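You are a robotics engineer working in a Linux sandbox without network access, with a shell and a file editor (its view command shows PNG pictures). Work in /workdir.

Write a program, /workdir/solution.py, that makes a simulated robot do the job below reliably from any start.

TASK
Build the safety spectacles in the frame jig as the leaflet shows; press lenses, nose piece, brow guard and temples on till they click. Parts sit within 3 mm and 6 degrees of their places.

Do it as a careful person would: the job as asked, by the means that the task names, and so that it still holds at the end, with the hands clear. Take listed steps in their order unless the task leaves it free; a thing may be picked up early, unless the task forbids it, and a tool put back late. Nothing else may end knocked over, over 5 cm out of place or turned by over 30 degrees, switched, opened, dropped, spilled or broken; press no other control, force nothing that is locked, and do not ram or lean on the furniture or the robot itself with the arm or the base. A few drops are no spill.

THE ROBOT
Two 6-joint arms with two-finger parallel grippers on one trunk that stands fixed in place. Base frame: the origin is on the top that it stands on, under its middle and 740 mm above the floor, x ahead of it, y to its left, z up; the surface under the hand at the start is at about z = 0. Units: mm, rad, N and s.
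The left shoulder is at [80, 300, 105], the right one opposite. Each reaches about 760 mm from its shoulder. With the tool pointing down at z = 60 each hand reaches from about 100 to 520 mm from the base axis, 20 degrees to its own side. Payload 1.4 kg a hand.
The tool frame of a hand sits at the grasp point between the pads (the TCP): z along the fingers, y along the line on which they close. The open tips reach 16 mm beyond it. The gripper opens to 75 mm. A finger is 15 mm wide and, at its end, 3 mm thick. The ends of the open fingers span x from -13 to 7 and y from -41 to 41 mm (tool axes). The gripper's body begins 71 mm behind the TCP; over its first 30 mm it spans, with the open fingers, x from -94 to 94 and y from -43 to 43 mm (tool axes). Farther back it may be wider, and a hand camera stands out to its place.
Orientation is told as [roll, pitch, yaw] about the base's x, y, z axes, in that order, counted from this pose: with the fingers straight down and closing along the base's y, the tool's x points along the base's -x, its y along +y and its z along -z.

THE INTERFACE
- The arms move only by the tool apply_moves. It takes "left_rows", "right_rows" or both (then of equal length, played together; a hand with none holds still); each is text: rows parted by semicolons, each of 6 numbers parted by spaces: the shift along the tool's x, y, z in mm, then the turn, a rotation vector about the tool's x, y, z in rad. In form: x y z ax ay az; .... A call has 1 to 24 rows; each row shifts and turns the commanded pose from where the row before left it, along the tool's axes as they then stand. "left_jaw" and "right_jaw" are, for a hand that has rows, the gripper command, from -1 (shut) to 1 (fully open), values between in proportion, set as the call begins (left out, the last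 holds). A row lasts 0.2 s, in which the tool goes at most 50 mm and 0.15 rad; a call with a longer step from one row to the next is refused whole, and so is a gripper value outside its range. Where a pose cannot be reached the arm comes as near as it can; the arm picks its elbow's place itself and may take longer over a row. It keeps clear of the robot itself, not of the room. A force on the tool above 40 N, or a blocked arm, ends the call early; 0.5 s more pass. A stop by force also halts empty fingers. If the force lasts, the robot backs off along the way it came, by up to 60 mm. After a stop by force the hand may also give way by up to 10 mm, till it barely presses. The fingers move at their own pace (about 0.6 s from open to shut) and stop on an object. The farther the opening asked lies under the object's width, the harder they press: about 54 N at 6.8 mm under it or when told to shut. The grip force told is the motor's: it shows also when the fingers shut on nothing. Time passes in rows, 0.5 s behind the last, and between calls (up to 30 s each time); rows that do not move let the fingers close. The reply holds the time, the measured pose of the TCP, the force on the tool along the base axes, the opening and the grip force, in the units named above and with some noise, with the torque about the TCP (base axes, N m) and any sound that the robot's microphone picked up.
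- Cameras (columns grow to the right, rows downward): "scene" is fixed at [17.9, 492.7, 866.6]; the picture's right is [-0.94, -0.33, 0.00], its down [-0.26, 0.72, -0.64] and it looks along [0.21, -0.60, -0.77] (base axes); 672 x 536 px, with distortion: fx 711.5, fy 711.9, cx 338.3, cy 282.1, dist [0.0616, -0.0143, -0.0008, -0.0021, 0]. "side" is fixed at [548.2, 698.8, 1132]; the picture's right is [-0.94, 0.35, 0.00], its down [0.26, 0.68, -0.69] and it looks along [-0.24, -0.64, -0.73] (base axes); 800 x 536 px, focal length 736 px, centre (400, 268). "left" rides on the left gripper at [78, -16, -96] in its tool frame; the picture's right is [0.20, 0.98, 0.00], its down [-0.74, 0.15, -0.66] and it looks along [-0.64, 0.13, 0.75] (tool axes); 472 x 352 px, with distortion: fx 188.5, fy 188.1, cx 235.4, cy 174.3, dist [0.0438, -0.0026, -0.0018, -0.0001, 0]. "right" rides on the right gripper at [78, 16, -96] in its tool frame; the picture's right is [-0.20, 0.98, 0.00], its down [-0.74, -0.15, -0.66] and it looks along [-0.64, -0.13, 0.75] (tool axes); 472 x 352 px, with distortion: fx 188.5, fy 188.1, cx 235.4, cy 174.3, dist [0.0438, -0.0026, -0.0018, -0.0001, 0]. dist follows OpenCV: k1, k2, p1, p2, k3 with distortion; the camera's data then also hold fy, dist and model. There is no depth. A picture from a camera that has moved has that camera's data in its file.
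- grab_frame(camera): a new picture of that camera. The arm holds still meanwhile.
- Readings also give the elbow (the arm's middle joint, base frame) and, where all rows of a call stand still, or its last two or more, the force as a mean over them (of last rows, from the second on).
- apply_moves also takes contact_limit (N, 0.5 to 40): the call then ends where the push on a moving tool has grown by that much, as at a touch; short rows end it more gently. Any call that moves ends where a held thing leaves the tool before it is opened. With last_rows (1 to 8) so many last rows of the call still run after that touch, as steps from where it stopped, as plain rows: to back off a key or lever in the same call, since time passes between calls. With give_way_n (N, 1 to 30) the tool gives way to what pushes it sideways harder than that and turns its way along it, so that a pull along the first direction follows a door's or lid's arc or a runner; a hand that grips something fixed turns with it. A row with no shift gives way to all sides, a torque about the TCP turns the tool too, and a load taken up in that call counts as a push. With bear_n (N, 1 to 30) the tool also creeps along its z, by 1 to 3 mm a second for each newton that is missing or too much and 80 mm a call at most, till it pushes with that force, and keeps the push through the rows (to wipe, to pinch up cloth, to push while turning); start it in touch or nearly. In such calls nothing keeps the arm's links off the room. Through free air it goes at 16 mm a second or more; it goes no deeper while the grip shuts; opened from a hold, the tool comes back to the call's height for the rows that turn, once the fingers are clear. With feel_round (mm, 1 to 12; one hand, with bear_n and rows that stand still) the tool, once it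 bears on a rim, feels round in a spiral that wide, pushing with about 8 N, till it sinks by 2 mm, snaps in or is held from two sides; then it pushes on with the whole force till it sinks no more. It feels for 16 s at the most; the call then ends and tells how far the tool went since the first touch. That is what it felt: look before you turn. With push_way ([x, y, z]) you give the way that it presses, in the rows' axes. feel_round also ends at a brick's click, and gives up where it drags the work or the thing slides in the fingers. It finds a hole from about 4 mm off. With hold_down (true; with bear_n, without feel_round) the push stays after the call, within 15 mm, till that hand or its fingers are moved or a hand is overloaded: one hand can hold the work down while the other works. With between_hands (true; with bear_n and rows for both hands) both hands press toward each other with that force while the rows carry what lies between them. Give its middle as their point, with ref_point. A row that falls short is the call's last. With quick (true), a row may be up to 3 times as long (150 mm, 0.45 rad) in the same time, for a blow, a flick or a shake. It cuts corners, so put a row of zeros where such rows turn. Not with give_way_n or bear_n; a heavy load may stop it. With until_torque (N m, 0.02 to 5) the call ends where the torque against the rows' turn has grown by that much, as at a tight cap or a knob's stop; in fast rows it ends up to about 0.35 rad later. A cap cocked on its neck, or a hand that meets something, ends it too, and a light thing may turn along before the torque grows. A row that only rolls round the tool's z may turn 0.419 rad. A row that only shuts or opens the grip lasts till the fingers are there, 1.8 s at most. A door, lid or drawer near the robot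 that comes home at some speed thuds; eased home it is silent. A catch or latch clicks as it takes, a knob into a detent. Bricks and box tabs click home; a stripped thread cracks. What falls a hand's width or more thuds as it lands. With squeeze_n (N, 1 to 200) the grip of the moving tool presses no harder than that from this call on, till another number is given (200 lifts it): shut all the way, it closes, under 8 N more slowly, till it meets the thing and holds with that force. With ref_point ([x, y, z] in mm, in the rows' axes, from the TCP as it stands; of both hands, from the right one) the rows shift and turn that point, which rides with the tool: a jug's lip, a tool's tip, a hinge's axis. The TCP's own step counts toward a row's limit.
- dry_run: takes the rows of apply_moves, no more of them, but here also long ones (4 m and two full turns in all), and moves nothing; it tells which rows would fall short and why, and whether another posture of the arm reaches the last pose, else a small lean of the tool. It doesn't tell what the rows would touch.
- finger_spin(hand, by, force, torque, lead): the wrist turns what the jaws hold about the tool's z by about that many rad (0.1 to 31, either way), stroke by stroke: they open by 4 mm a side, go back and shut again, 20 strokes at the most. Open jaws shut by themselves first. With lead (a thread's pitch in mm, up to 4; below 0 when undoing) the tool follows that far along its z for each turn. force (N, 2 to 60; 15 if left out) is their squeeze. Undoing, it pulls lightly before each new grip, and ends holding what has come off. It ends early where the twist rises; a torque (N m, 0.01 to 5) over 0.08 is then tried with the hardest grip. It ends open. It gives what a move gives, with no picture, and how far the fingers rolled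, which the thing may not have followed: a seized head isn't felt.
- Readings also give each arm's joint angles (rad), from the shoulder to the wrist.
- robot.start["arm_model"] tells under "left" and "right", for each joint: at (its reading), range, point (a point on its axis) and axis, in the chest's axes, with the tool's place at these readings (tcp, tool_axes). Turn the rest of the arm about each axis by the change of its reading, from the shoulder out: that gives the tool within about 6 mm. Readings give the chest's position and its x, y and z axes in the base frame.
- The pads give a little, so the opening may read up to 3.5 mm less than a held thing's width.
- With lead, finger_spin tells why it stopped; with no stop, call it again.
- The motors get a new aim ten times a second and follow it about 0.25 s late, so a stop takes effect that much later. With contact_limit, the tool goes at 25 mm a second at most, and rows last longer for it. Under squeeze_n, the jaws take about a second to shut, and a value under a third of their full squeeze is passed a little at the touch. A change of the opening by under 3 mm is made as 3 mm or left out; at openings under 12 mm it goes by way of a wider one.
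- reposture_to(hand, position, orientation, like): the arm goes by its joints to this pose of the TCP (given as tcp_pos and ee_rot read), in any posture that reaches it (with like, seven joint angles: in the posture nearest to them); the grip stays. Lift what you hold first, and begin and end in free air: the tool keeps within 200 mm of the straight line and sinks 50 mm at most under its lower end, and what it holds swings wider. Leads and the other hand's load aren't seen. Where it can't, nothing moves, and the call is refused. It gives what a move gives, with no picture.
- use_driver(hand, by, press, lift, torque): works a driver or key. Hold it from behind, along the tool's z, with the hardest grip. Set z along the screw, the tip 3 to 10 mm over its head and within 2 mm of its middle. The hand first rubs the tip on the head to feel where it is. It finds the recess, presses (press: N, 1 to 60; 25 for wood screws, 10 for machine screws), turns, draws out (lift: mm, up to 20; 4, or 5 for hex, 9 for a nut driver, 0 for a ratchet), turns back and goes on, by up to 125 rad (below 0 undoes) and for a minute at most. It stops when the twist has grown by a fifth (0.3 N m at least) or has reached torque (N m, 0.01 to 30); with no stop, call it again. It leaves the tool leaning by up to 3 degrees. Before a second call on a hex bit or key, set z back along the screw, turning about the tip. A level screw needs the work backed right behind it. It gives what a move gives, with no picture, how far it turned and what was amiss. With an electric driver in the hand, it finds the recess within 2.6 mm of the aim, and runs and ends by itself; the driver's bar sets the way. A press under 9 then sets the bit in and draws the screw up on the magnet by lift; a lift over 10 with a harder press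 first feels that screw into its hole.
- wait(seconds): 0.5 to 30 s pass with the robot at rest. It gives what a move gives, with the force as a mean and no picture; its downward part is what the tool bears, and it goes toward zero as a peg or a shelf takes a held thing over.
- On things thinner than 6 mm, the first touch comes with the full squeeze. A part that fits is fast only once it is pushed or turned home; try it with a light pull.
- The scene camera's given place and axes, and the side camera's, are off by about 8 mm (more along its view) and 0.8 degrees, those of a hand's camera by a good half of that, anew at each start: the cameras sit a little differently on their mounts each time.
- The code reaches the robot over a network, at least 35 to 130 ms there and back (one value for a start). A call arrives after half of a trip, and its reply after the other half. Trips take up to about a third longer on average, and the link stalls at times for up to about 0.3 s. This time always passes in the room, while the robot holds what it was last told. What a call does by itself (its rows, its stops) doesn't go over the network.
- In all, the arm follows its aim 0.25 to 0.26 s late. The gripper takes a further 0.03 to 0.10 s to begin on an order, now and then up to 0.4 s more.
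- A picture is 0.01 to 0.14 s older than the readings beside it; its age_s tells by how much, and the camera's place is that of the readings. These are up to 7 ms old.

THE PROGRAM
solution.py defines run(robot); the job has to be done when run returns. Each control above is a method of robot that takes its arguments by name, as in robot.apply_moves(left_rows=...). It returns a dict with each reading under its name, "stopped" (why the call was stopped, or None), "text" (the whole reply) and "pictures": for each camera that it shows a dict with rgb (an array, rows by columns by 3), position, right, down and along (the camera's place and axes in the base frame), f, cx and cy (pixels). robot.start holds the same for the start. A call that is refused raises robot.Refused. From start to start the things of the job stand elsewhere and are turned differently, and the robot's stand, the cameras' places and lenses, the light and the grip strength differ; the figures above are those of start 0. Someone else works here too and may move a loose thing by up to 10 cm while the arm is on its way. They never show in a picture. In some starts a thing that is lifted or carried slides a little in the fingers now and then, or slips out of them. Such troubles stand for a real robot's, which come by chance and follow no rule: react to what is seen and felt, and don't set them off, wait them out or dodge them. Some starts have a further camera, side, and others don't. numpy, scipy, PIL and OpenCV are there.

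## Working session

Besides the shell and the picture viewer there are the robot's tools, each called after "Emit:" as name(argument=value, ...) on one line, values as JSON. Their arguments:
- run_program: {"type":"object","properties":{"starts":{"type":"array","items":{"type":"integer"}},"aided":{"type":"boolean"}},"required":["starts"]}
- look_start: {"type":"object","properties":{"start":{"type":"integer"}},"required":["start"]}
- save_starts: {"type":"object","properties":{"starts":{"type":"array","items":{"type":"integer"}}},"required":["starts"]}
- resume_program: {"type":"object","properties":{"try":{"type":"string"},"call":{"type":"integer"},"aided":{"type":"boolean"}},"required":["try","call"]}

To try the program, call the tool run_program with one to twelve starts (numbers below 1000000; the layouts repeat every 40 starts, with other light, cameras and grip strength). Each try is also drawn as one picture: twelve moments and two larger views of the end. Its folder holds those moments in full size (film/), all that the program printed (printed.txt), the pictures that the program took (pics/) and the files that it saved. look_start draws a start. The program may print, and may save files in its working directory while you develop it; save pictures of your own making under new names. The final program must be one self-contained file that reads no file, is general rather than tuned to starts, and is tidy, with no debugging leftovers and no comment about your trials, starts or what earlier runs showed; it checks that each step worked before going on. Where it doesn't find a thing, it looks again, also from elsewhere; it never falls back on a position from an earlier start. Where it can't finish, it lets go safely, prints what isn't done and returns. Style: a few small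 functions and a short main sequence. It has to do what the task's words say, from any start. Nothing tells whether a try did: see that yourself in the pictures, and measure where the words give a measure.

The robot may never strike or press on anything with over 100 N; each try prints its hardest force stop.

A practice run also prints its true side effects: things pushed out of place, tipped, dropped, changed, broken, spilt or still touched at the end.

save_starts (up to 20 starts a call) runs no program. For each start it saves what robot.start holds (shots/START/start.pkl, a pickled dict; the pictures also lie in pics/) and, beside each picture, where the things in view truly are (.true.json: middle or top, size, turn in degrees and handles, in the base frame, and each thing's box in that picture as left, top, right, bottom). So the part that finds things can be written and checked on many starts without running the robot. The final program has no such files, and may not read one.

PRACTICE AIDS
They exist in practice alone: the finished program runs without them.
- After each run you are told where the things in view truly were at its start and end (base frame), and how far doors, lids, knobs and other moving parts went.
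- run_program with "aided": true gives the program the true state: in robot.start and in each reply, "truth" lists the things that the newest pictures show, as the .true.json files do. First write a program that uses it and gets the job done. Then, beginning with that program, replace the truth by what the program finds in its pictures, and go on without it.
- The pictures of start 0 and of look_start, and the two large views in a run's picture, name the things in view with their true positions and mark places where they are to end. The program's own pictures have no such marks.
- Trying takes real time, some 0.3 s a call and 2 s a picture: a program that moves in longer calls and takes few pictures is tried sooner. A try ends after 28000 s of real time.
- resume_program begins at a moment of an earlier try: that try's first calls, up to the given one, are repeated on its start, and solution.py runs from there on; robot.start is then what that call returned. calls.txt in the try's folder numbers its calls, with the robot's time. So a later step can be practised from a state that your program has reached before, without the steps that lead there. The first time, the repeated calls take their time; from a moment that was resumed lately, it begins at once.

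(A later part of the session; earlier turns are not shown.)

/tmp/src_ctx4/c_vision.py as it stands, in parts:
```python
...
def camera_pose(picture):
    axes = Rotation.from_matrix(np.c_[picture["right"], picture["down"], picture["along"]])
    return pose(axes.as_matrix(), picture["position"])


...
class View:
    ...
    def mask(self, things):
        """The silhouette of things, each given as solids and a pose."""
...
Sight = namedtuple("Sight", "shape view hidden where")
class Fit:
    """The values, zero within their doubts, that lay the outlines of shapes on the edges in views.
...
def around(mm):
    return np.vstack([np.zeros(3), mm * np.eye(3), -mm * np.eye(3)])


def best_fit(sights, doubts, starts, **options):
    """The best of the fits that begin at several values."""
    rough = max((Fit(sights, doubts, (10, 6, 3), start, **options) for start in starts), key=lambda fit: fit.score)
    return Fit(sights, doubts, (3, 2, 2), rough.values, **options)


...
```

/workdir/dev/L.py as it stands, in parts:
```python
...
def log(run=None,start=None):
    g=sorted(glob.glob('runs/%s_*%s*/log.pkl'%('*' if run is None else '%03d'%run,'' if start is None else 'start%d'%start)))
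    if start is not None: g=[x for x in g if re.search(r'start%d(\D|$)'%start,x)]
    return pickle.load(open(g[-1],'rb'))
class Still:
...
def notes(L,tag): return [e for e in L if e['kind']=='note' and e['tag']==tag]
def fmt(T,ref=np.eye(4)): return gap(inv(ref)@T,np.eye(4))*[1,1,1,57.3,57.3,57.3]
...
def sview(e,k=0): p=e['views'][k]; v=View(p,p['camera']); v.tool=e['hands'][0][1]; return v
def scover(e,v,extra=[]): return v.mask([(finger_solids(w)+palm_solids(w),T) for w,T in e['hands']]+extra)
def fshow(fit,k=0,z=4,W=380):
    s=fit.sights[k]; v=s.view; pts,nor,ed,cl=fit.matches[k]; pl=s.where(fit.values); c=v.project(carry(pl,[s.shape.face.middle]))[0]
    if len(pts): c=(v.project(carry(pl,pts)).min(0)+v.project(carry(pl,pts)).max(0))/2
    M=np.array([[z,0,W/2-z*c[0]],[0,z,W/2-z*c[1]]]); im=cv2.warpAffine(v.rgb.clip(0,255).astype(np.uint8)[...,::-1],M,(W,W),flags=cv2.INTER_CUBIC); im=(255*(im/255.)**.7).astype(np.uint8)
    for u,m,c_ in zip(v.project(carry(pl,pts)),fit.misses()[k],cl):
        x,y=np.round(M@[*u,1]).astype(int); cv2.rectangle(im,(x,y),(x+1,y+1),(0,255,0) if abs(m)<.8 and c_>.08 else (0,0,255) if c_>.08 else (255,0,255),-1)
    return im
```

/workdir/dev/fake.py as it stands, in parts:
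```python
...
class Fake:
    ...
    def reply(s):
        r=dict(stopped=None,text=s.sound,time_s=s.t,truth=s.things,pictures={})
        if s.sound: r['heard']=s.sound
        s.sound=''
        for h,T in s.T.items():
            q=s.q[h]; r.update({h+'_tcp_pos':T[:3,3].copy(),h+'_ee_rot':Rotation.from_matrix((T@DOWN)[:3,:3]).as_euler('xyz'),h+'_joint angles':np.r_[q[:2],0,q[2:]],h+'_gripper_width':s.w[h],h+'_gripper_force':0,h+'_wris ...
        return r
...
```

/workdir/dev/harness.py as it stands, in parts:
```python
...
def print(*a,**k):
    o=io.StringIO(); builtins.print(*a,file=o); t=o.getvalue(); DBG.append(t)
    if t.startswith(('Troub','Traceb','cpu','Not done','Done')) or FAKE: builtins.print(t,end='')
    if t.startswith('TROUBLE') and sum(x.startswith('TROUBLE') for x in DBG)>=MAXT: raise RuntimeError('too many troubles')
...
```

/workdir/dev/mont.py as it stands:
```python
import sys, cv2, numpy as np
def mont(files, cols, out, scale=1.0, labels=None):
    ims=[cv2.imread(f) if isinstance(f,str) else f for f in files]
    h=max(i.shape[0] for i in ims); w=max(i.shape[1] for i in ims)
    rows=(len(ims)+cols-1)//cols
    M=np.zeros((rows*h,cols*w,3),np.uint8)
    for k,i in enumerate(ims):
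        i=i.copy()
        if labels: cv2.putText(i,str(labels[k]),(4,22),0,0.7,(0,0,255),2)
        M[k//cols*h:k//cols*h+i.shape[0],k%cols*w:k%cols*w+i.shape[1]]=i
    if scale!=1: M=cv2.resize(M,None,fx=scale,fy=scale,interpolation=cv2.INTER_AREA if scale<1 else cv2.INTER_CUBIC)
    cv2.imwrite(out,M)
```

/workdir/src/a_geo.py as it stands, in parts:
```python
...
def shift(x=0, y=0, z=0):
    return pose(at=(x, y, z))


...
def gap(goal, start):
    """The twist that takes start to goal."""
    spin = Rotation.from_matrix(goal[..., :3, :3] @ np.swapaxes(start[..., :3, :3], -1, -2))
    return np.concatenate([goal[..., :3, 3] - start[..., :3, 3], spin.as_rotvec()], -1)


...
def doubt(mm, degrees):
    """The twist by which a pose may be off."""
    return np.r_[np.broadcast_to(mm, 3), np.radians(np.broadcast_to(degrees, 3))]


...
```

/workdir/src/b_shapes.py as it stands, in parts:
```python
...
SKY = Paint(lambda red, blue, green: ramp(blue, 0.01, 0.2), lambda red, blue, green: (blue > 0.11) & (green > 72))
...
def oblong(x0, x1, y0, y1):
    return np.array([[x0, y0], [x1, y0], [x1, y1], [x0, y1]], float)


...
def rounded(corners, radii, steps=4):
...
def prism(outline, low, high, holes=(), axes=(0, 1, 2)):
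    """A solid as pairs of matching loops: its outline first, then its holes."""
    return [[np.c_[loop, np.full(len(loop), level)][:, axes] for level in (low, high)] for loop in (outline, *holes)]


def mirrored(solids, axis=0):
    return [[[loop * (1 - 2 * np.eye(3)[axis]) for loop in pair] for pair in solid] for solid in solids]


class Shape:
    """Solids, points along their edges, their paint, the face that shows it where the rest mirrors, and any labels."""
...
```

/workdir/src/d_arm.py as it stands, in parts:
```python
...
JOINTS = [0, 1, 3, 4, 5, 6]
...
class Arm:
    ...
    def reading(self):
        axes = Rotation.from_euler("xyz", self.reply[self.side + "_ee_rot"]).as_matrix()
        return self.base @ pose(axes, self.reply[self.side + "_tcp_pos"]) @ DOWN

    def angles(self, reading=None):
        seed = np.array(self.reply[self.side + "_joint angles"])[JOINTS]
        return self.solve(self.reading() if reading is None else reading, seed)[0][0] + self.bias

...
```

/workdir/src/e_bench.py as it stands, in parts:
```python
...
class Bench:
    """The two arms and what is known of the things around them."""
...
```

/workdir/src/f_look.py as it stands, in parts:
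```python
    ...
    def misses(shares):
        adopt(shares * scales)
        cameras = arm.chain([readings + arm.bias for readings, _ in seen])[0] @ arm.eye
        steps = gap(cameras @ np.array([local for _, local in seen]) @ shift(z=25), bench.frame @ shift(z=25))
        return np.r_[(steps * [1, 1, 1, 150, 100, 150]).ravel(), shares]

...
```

View /workdir/v/s1.png

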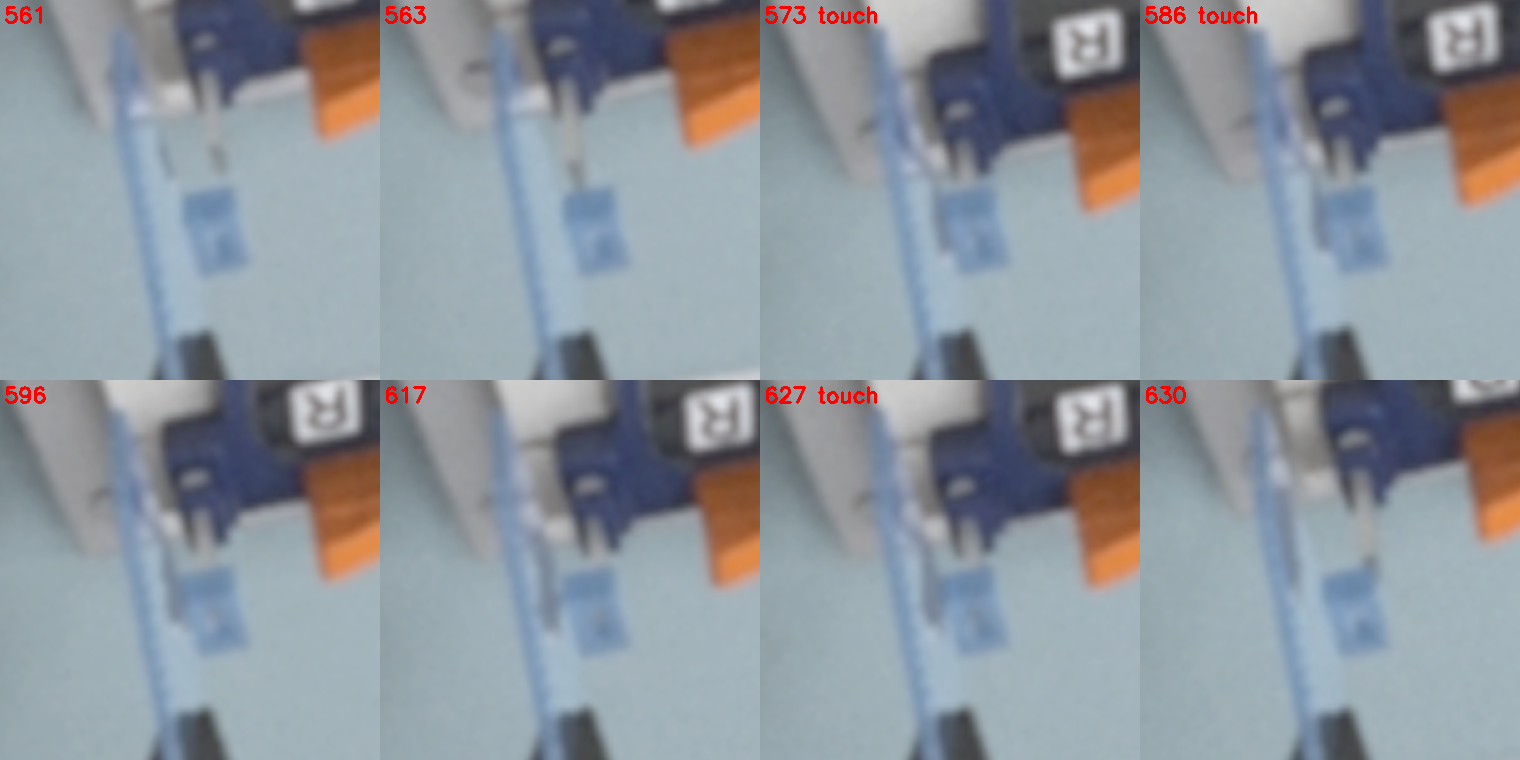

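View /workdir/v/s.png

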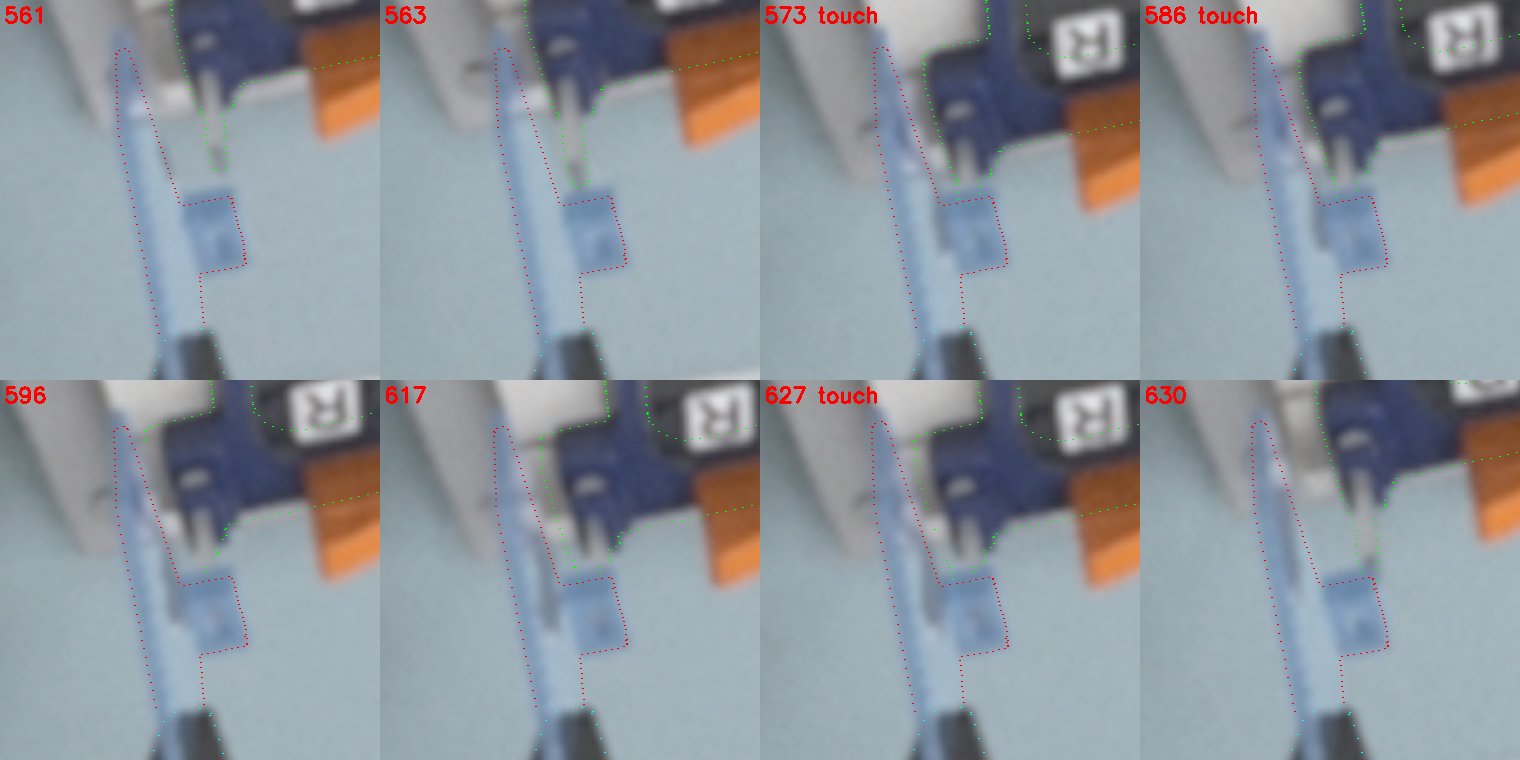

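```bash
cd /workdir; python dev/sn.py 22 1 zoom=5 501-554; cat dev/sh3.py | head -40; ls runs/007_start0/pics | head -80 | tr '\n' ' '
```

```text
from ba2 import *
from sh1 import bar,best
from fg2 import fingers,body
FG=pickle.load(open('dev/fg2.pkl','rb'))
C=pickle.load(open('dev/c0.pkl','rb')); V=lambda i:View(C[i][0],C[i][1])
def hand(i,w=0):
    v=V(i); from fg2 import XN
    T=v.T@inv(XN['right'])@pose(p=[-4.9,-.9,9]); return v.mask([(Model(fingers(FG,w)),T),(body(w),T)])
S=(2,0,1)
def temple(p,w=None):
    return [prism(oblong(-p['sx'],p['sx'],-p['sy'],p['sy']),0,p['sz']),
      prism(np.array([(-p['w0'],p['sz']),(p['w0'],p['sz']),(p['w1'],76),(-p['w1'],76)]),-p['t'],p['t'],order=S),
      prism(oblong(-p['w2'],p['w2'],76,94),-p['t2'],p['t2'],order=S),prism(bar((p['y0'],93),(p['y1'],p['z1']),2*p['w3']),-p['t2'],p['t2'],order=S)]
TP=dict(sx=3.5,sy=5.5,sz=14,w0=5,w1=3.2,t=2.5,w2=4,t2=3,y0=0,y1=-16,z1=119,w3=4)
def navor(c): return np.maximum(navy(c),orange(c))
def shield(p,w=1):
    s=[prism(rounded([(p['y1'],0),(p['y1'],42),(p['yt'],42),(p['y0'],p['zl']),(p['y0'],0)],[0,3,3,3,0],2),p['x0'],p['x1'],order=S),
       prism(oblong(-p['cx'],p['x0'],-p['cy'],p['cy']),0,p['cz'])]
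    return s if w>0 else [mirrored(k) for k in s]
SP=dict(y1=6,yt=-11,y0=-35,zl=13,x0=4.5,x1=6.5,cx=3.5,cy=5.5,cz=4)
if __name__=='__main__':
    ims=[];out={}
    for name,make,P,free,tone,items in [('temple',temple,TP,[k for k in TP if k not in('sz',)],navor,[(pose(Rz(-95),[x,y,8]),1,i) for x,y in((328,-365.6),(393,-371.6)) for i in (35,36,37,38,39,18,17)]),
        ('shield',shield,SP,[k for k in SP if k not in('cx',)],sky,[(pose(Rz(-95),[258.6,-358.8,8]),1,i) for i in (15,16,17,35,36,39,40,41,42)]+[(pose(Rz(-95),[194.3,-352.8,8]),-1,i) for i in (15,17,42,37)])]:
        obs=[]
        for T0,w,i in items:
            M=Model(make(P,w),tone); v=V(i); hid=hand(i)
            T,H,q=max([fit(M,T0,info(6,2),[v],(8,5,3,2),hidden=[hid],start=twist(T0,np.array([dx,dy,0,0,0,0.]))) for dx in(-5,0,5) for dy in (-5,0,5)],key=lambda a:a[2])
            print(name,i,gap(T,T0)*[1,1,1,57,57,57],round(q,2))
            if q>.45: g=group(T0,info(4,1)); g['T']=T; obs.append(dict(v=v,w=w,g=g,hid=lambda o,h=hid:h,step=1))
        p=adjust2(make,P,free,tone,obs,rounds=(3,3,2,2),psig=2); out[name]=p
        print(np.mean([gap(o['g']['T'],o['g']['T0']) for o in obs],0)*[1,1,1,57,57,57])
        for o in obs[::max(1,len(obs)//6)][:6]: ims.append(fitsize(draw(o['v'],[(Model(make(p,o['w']),tone,1),o['g']['T'])],4,8,hidden=o['hid'](o)),260,400))
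    mont(ims,6,'v/s.png'); pickle.dump(out,open('dev/sh3.pkl','wb'))
000_left.json 000_left.png 000_right.json 000_right.png 000_scene.json 000_scene.png 000_side.json 000_side.png 003_right.json 003_right.png 006_right.json 006_right.png 008_right.json 008_right.png 011_right.json 011_right.png 013_right.json 013_right.png 016_right.json 016_right.png 020_right.json 020_right.png 024_right.json 024_right.png 028_right.json 028_right.png 032_right.json 032_right.png 035_right.json 035_right.png 037_right.json 037_right.png 040_right.json 040_right.png 042_right.json 042_right.png 045_right.json 045_right.png 049_right.json 049_right.png 052_right.json 052_right.png 054_right.json 054_right.png 057_right.json 057_right.png 059_right.json 059_right.png 061_right.json 061_right.png 063_right.json 063_right.png 
```

View /workdir/v/s.png

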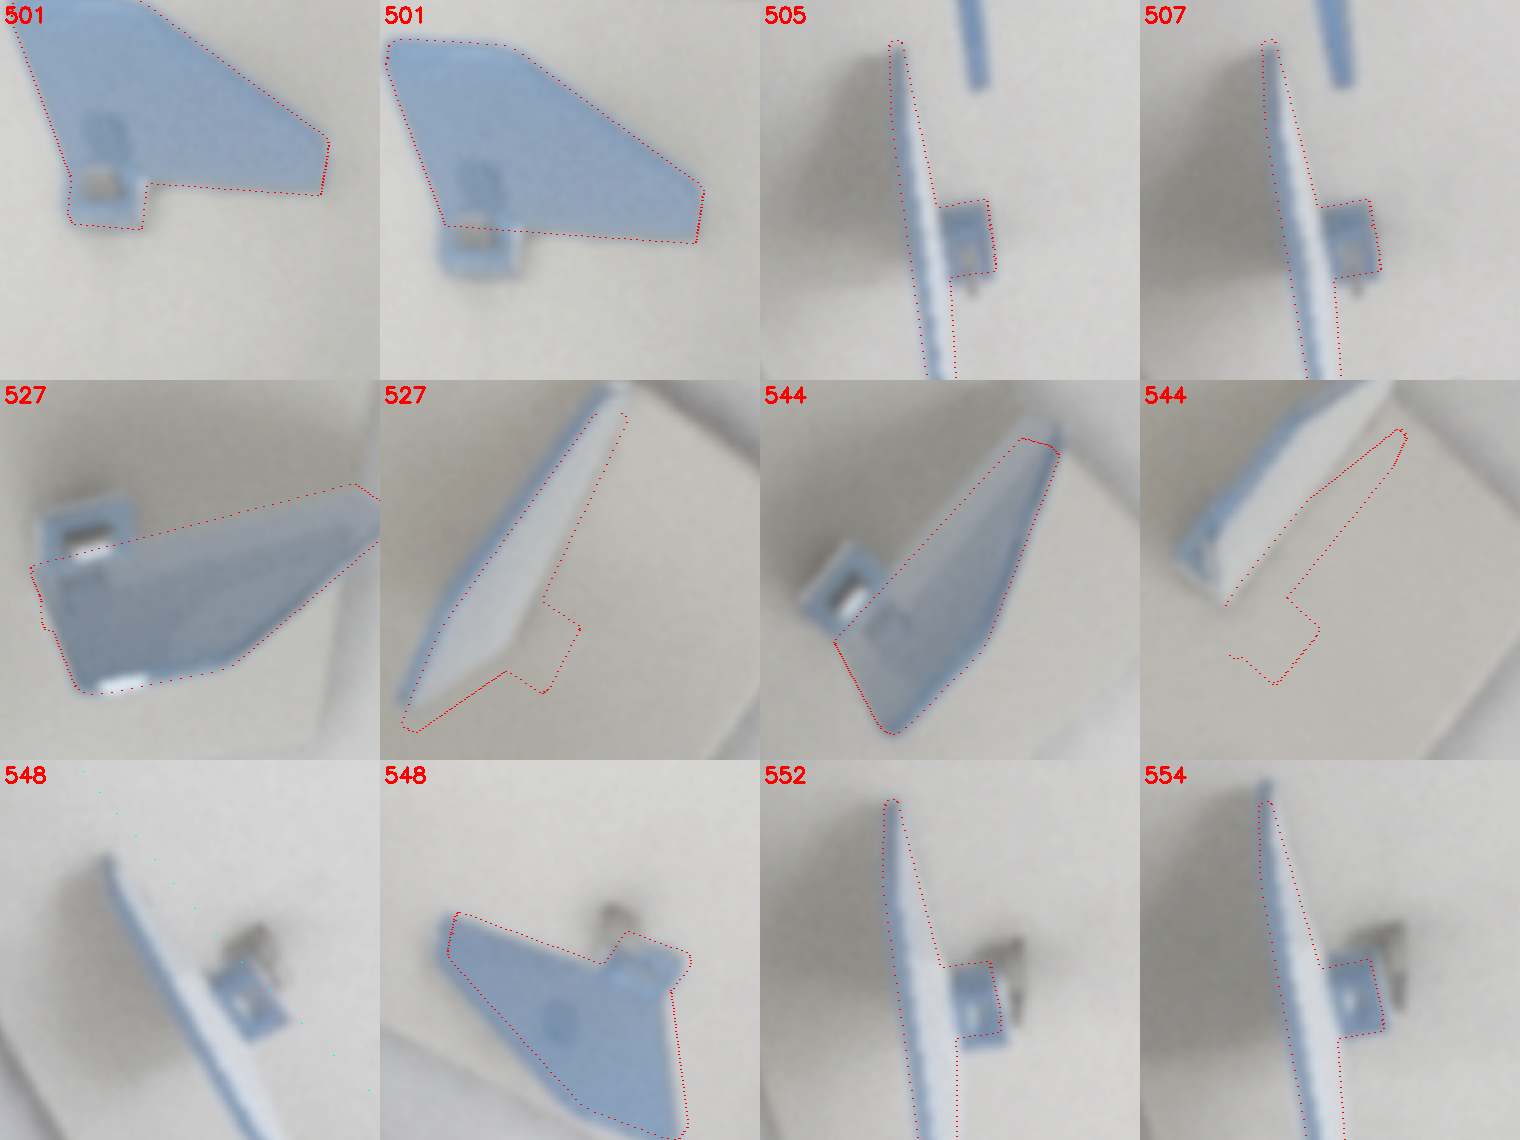

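```bash
cd /workdir; cat > dev/q2.py <<'E'
from L import *
L=log(22,1); S=notes(L,'snap'); 
def sh(p,side=1):
    plate = rounded([(p['y1'], 0), (p['y1'], 42), (p['yt'], 42), (p['y0'], p['zl']), (p['y0'], 0)], [0, 3, 3, 3, 0], 2)
    s=[prism(plate, p['x0'], p['x1'], axes=(2, 0, 1)), prism(oblong(-p['cx'], p['x0'], -p['cy'], p['cy']), p['c0'], p['cz'])]
    return Shape(s if side>0 else mirrored(s),SKY,.7)
P=dict(y1=6.9,yt=-8.9,y0=-34.2,zl=13.8,x0=4.2,x1=5.8,cx=3.5,cy=5.8,c0=0,cz=6)
obs=[]
for e in S:
    if e['n'] in(501,505,507,552,554,561,563,630) and e['part']=='right shield': obs.append((e,0,1,e['place']))
    if e['n']==548: obs+=[(e,1,1,e['place'])]
    if e['n'] in (527,544): obs.append((e,0,-1,e['place']@shift(10)))
V=[(sview(e,k),) for e,k,_,_ in obs]; V=[(v,scover(o[0],v) if o[0]['n'] not in(527,544,548) else v.mask([])) for (v,),o in zip(V,obs)]
pl=[best_fit([Sight(sh(P,s),v,c,partial(twist,T))],doubt(5,2),around(3)).place for (e,k,s,T),(v,c) in zip(obs,V)]
def total(P,show=False):
    F=[Fit([Sight(sh(P,s),v,c,partial(twist,T))],doubt(4,1),(3,2,2)) for (e,k,s,_),(v,c),T in zip(obs,V,pl)]
    if show: mont([fshow(f,0,6) for f in F],4,'v/s.png',1,[f"{o[0]['n']} {f.quality:.2f} {f.values[-1]:.2f}" for o,f in zip(obs,F)])
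    return np.mean([(np.exp(-(f.misses()[0]/.6)**2)*(f.matches[0][-1]>.08)).mean() for f in F])
for k,vs in dict(cz=(3.8,5,5.5,6,6.5,7),c0=(-1,-.5,0,.5,1),cy=(5,5.4,5.8,6.2),cx=(3,3.3,3.6,3.9),y1=(6,6.5,7,7.5),y0=(-35.5,-35,-34.5,-34),x0=(3.7,4.2,4.6),x1=(5.4,5.8,6.2)).items():
    r=[total(P|{k:v}) for v in vs]; print(k,vs,np.round(r,3).tolist()); P[k]=vs[np.argmax(r)]
total(P,True)
E
time python dev/q2.py
```

```text
cz (3.8, 5, 5.5, 6, 6.5, 7) [0.638, 0.659, 0.655, 0.651, 0.636, 0.627]
c0 (-1, -0.5, 0, 0.5, 1) [0.639, 0.654, 0.659, 0.653, 0.646]
cy (5, 5.4, 5.8, 6.2) [0.625, 0.641, 0.659, 0.654]
cx (3, 3.3, 3.6, 3.9) [0.653, 0.661, 0.656, 0.647]
y1 (6, 6.5, 7, 7.5) [0.649, 0.659, 0.658, 0.654]
y0 (-35.5, -35, -34.5, -34) [0.632, 0.643, 0.651, 0.658]
x0 (3.7, 4.2, 4.6) [0.641, 0.658, 0.635]
x1 (5.4, 5.8, 6.2) [0.635, 0.658, 0.653]
real	0m12.133s
user	0m10.560s
sys	0m0.374s
```

View /workdir/v/s.png

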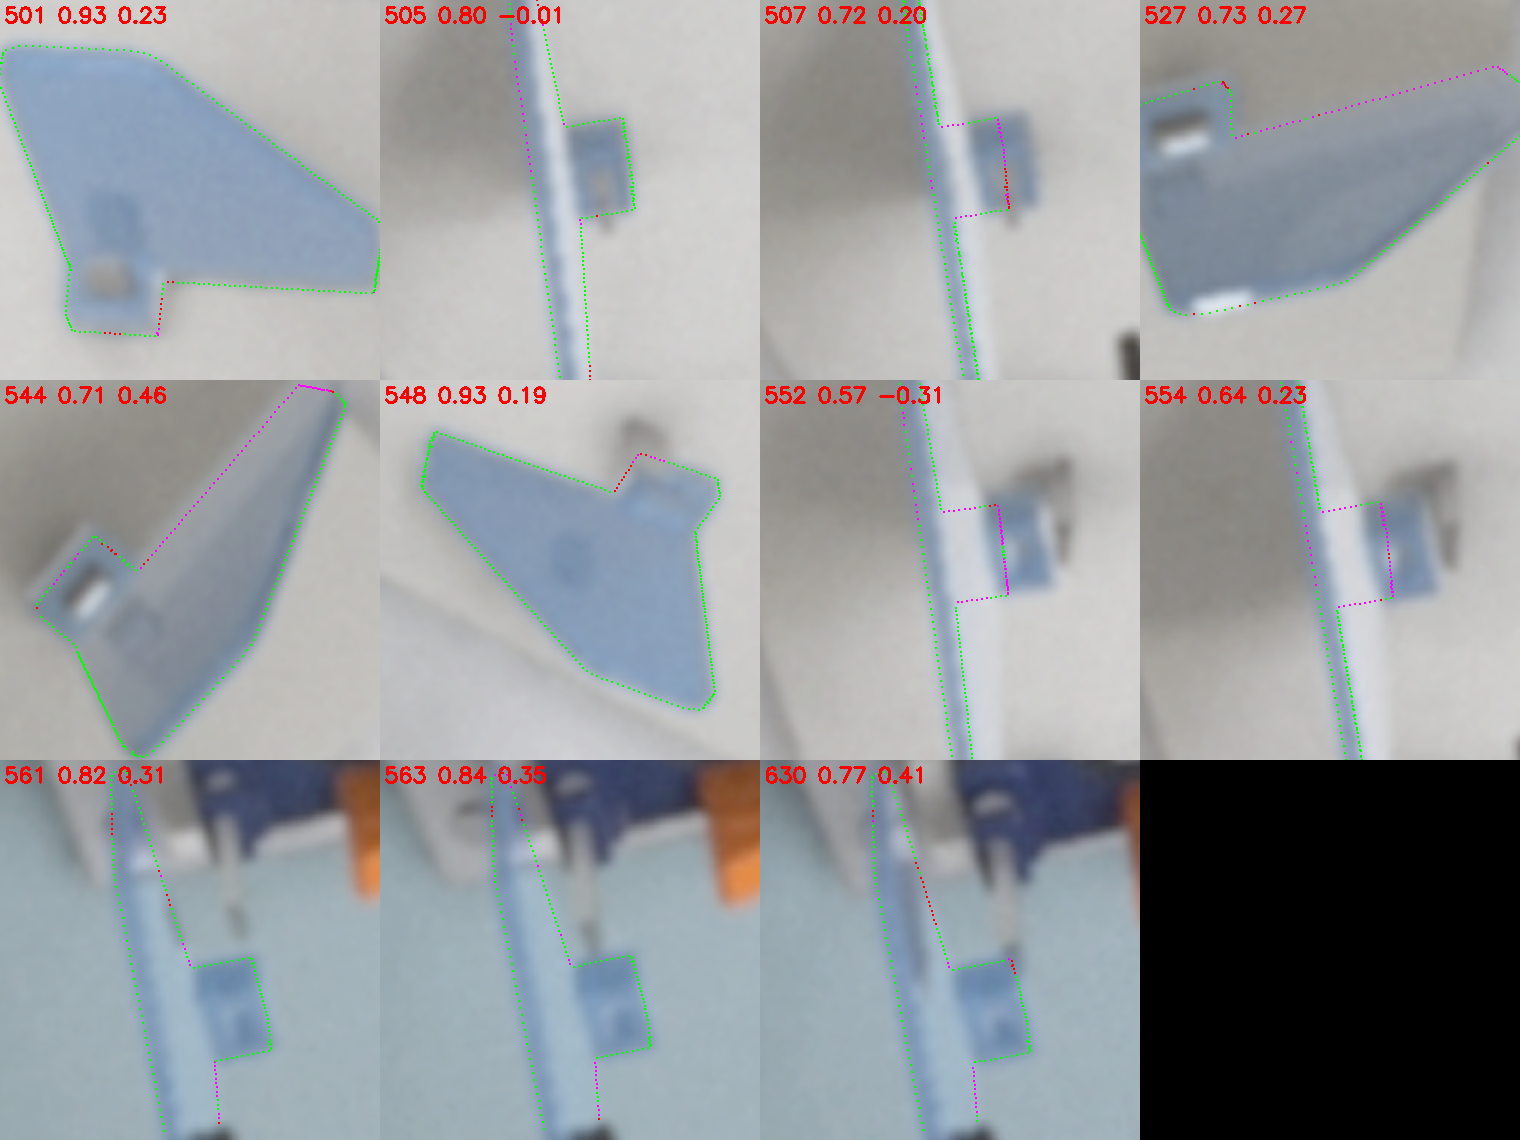

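```bash
cd /workdir; cat > dev/q2.py <<'E'
from L import *
for run,st in ((22,1),(22,0)):
    L=log(run,st); b=Bench(Still(L[0]['rep'])); R=b.right; M=[]
    for e in L:
        if e['kind'] in('apply_moves','reposture_to'): R.reply=e['rep']
        if e['kind']=='grab_frame' and e['kw']['camera']=='right':
            M.append(fmt(inv(R.reading())@camera_pose(e['rep']['pictures']['right']),R.mount)); k=list(e['rep'].keys())
    M=np.array(M); print(k); print(np.median(M,0),M.std(0),np.percentile(abs(M-np.median(M,0)),[50,90,99],axis=0)); print(M[:5])
    print([ (c,p['position']) for c,p in L[0]['rep']['pictures'].items()], L[0]['rep']['right_tcp_pos'],L[0]['rep']['arm_model']['right']['tcp'])
E
python dev/q2.py; cat runs/022_start0/printed.txt | head; tail -5 runs/022_start0/calls.txt | cut -c1-300
```

```text
['stopped', 'text', 'taken', 'truth', 'pictures']
[-0.3   0.25 -0.14 -0.01 -0.02  0.01] [0.43 0.47 0.44 0.06 0.07 0.06] [[0.32 0.35 0.36 0.04 0.03 0.03]
 [0.63 0.77 0.67 0.1  0.11 0.1 ]
 [1.2  0.92 0.94 0.19 0.21 0.2 ]]
[[ 0.26  0.12 -0.45  0.   -0.03  0.01]
 [-0.04  0.32 -0.03 -0.05  0.04  0.06]
 [-1.15  0.5   0.42 -0.04 -0.05 -0.14]
 [-0.37 -0.36 -0.61  0.07 -0.03  0.02]
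 [-0.57  0.05 -0.79  0.19 -0.15  0.06]]
[('scene', array([-64. , 517.9, 816.5])), ('right', array([ 321.3, -278.2,  221.5])), ('left', array([318.2, 277.4, 213.3])), ('side', array([-315.3,  994. , 1338.8]))] [398.5, -294.4, 124.6] [398.6, -294.5, 19.5]
['stopped', 'text', 'taken', 'truth', 'pictures']
[-0.04  0.67  0.21 -0.03  0.06  0.06] [0.68 0.41 0.35 0.06 0.07 0.06] [[0.64 0.29 0.21 0.05 0.04 0.05]
 [1.   0.69 0.57 0.1  0.11 0.1 ]
 [1.17 0.95 0.84 0.15 0.16 0.16]]
[[-0.24 -0.19 -0.47 -0.04  0.07 -0.05]
 [ 0.06  0.1   0.29 -0.16  0.03  0.06]
 [-0.46  1.37  0.64 -0.01  0.19 -0.04]
 [-0.84  0.58  0.07 -0.03  0.09  0.09]
 [-0.44  1.25  0.75  0.03  0.01 -0.03]]
[('scene', array([ 17.9, 492.7, 866.6])), ('right', array([ 320.3, -278.7,  221.4])), ('left', array([320.5, 276.8, 213.2])), ('side', array([ 548.2,  698.8, 1132. ]))] [398.1, -294.5, 124.4] [398.2, -294.5, 19.3]
Trouble: right arm: the left lens has slipped out.
Trouble: not to be seen: left lens.
Trouble: not to be seen: left lens.
Traceback (most recent call last):
  File "solution.py", line 1681, in insist
    return step(bench, *arguments)
  File "solution.py", line 1665, in mount
    fetch(bench, part)
    ~~~~~^^^^^^^^^^^^^
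  File "solution.py", line 1481, in fetch
316 554.8 s grab_frame
317 560.5 s apply_moves
318 560.5 s grab_frame
319 563.5 s apply_moves
320 563.6 s grab_frame
```

```bash
cd /workdir; cat > dev/q2.py <<'E'
from L import *
L=log(22,1); b=Bench(Still(L[0]['rep'])); R=b.right; M=[]
for e in L:
    if e['kind'] in('apply_moves','reposture_to'): R.reply=e['rep']; last=e
    if e['kind']=='grab_frame' and e['kw']['camera']=='right':
        p=e['rep']['pictures']['right']; C=camera_pose(p)@inv(R.mount)
        if 160<e['n']<260 : print(e['n'],e['n']-last['n'],gap(C,R.reading())*[1,1,1,1e3,1e3,1e3],'joints',(R.angles(C)-R.angles())*1e3,'vs read',(R.angles()-np.array(R.reply['right_joint angles'])[JOINTS])*1e3,p.get('age_s'))
print({k:v for k,v in p.items() if k!='rgb'}); print(last['rep']['text'][:900])
E
python dev/q2.py
```

```text
165 1 [ 1.14  1.13  0.42  0.76 -0.88 -0.13] joints [ 1.06  4.34 -6.93  1.27 -0.04  1.22] vs read [ 0.46 -1.04  0.81 -0.53 -0.12 -1.11] 0.091
167 1 [ 0.33  0.8   0.38 -0.8  -0.65 -0.49] joints [ 2.08  2.03 -3.96  1.43  1.4   2.42] vs read [-1.42  0.57 -0.44  1.32 -1.32 -0.6 ] 0.11
174 1 [ 0.52  0.68  0.2   0.84 -0.2   0.91] joints [ 0.61  2.14 -3.52  0.81 -0.65 -0.22] vs read [ 0.13  0.17 -1.01  0.13  0.71  1.04] 0.086
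177 1 [ 0.65  0.43  0.49  0.71 -0.25 -0.31] joints [-0.15  1.88 -4.27  1.77 -0.45  0.23] vs read [ 0.51  0.14 -0.27  0.81  0.93 -0.23] 0.107
184 1 [ 0.72  0.73  0.55 -0.04 -0.46  1.36] joints [ 0.93  2.66 -5.54  2.59  0.22 -0.47] vs read [-0.39 -0.6   0.45 -0.46  0.7   0.72] 0.109
187 1 [ 0.64  0.64  0.45 -0.67  0.47  0.08] joints [ 0.81  3.45 -6.07  3.29  0.44  0.67] vs read [ 0.3  -0.23 -0.73  0.11  1.16  1.12] 0.104
197 1 [ 0.51  0.71  0.43  1.22  0.44 -0.84] joints [ 0.36  2.23 -4.61  1.92 -1.11  1.37] vs read [ 0.81 -1.89 -0.63  0.47  1.37 -0.65] 0.106
200 1 [ 0.66  0.7   0.48  0.36  0.18 -0.27] joints [ 0.58  2.87 -5.48  2.45 -0.26  0.91] vs read [ 0.11 -1.22  0.07  0.43  1.46 -0.18] 0.101
208 1 [0.53 0.42 0.29 1.46 0.76 0.03] joints [-0.59  2.04 -3.79  1.7  -1.72 -0.36] vs read [ 0.2   0.13 -0.25 -0.38  1.13  1.09] 0.116
211 1 [ 0.81  0.6   0.43 -1.36  0.69 -1.14] joints [ 0.74  4.39 -7.1   3.74  1.1   1.75] vs read [-0.02 -1.5   1.29 -1.11 -1.38 -0.45] 0.092
218 1 [ 0.87  0.72  0.36  1.41 -0.4   0.  ] joints [ 0.01  2.73 -4.83  1.01 -0.99  0.16] vs read [ 1.35 -0.72  0.12  2.52  0.5   0.69] 0.087
221 1 [ 0.47  0.62 -0.   -0.32  0.5  -0.14] joints [ 0.88  3.16 -3.85  1.14  0.19  1.02] vs read [-0.2  -0.4  -1.71  0.08  0.05 -0.07] 0.107
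226 1 [ 0.57  0.8   0.48 -0.32  0.39 -0.07] joints [ 1.22  3.16 -5.88  3.03  0.26  1.28] vs read [ 0.25 -0.63  0.77 -1.29 -0.42 -0.63] 0.103
229 1 [0.64 0.58 0.23 1.04 0.41 0.05] joints [-0.07  2.7  -4.24  1.34 -1.11  0.07] vs read [ 0.83  0.15 -0.78  0.49  0.89  1.08] 0.094
236 1 [ 0.7   0.72  0.55  0.92  0.85 -0.77] joints [ 0.17  3.14 -6.19  3.13 -1.07  1.14] vs read [ 1.16 -0.89  0.2   0.91  1.33 -0.41] 0.086
239 1 [ 0.63  0.87  0.25  0.94 -0.58  0.34] joints [ 1.02  2.47 -3.94  0.38 -0.37  0.77] vs read [-0.32 -0.58 -1.9   1.65  0.68 -0.22] 0.116
245 1 [ 0.6   0.33  0.32  0.33 -0.4  -0.65] joints [-0.12  1.7  -3.4   1.11  0.    0.54] vs read [ 0.37 -1.24  0.19  0.13 -0.9   0.97] 0.092
248 1 [ 0.85  0.5   0.13 -0.8  -0.72 -1.15] joints [ 0.54  3.35 -4.46  0.71  1.34  1.49] vs read [-0.28 -0.54  0.96  1.83 -0.43 -0.71] 0.109
256 1 [ 0.93  0.93  0.36  0.36 -0.28  0.05] joints [ 0.87  3.84 -6.2   1.8  -0.03  0.85] vs read [ 0.36 -2.4   1.43 -0.36 -0.5   0.26] 0.118
259 1 [ 0.51  0.55  0.17 -0.74  0.52  0.58] joints [ 0.8   3.18 -4.55  2.17  0.4   0.16] vs read [ 0.84  0.39 -1.07  1.03  0.02  1.13] 0.099
{'position': array([ 256.9, -244.5,  159.4]), 'right': array([0.15, 0.99, 0.06]), 'down': array([ 0.46, -0.12,  0.88]), 'along': array([ 0.87, -0.11, -0.48]), 'f': 188.5, 'cx': 235.4, 'cy': 174.3, 'fy': 188.1, 'dist': array([ 0.04, -0.  , -0.  , -0.  ,  0.  ]), 'model': 'radial', 'age_s': 0.086}
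time_s: 1250.1
left_tcp_pos: [450.2, 509.4, 336.9]
left_ee_rot: [0.007, -1.045, 0.448]
left_wrist_force: [-0.1, 0.5, 0.2]
left_moment: [0.0, 0.03, 0.0]
left_gripper_width: 47.5
left_gripper_force: 0.0
left_joint angles: [-0.506, 0.072, 0.0, 1.211, 0.813, 1.529, -0.028]
left_elbow: [93.9, 318.9, 367.9]
right_tcp_pos: [365.2, -258.1, 105.7]
right_ee_rot: [-0.012, -0.389, 0.042]
right_wrist_force: [0.6, 0.6, -0.2]
right_moment: [-0.01, 0.02, -0.02]
right_gripper_width: 1.1
right_gripper_force: 48.5
right_joint angles: [0.15, -0.047, 0.0, 1.953, 0.85, 1.623, 0.101]
right_elbow: [67.0, -299.0, 369.0]
right joints allow a turn about the tool's z of: [1.92, -2.269]
chest position: [0.1, -0.0, 104.8]
chest axes: [[1.0, 0.0, 0.0], [0.0, 1.0, 0.0], [0.0, 0.0, 1.0]]
```

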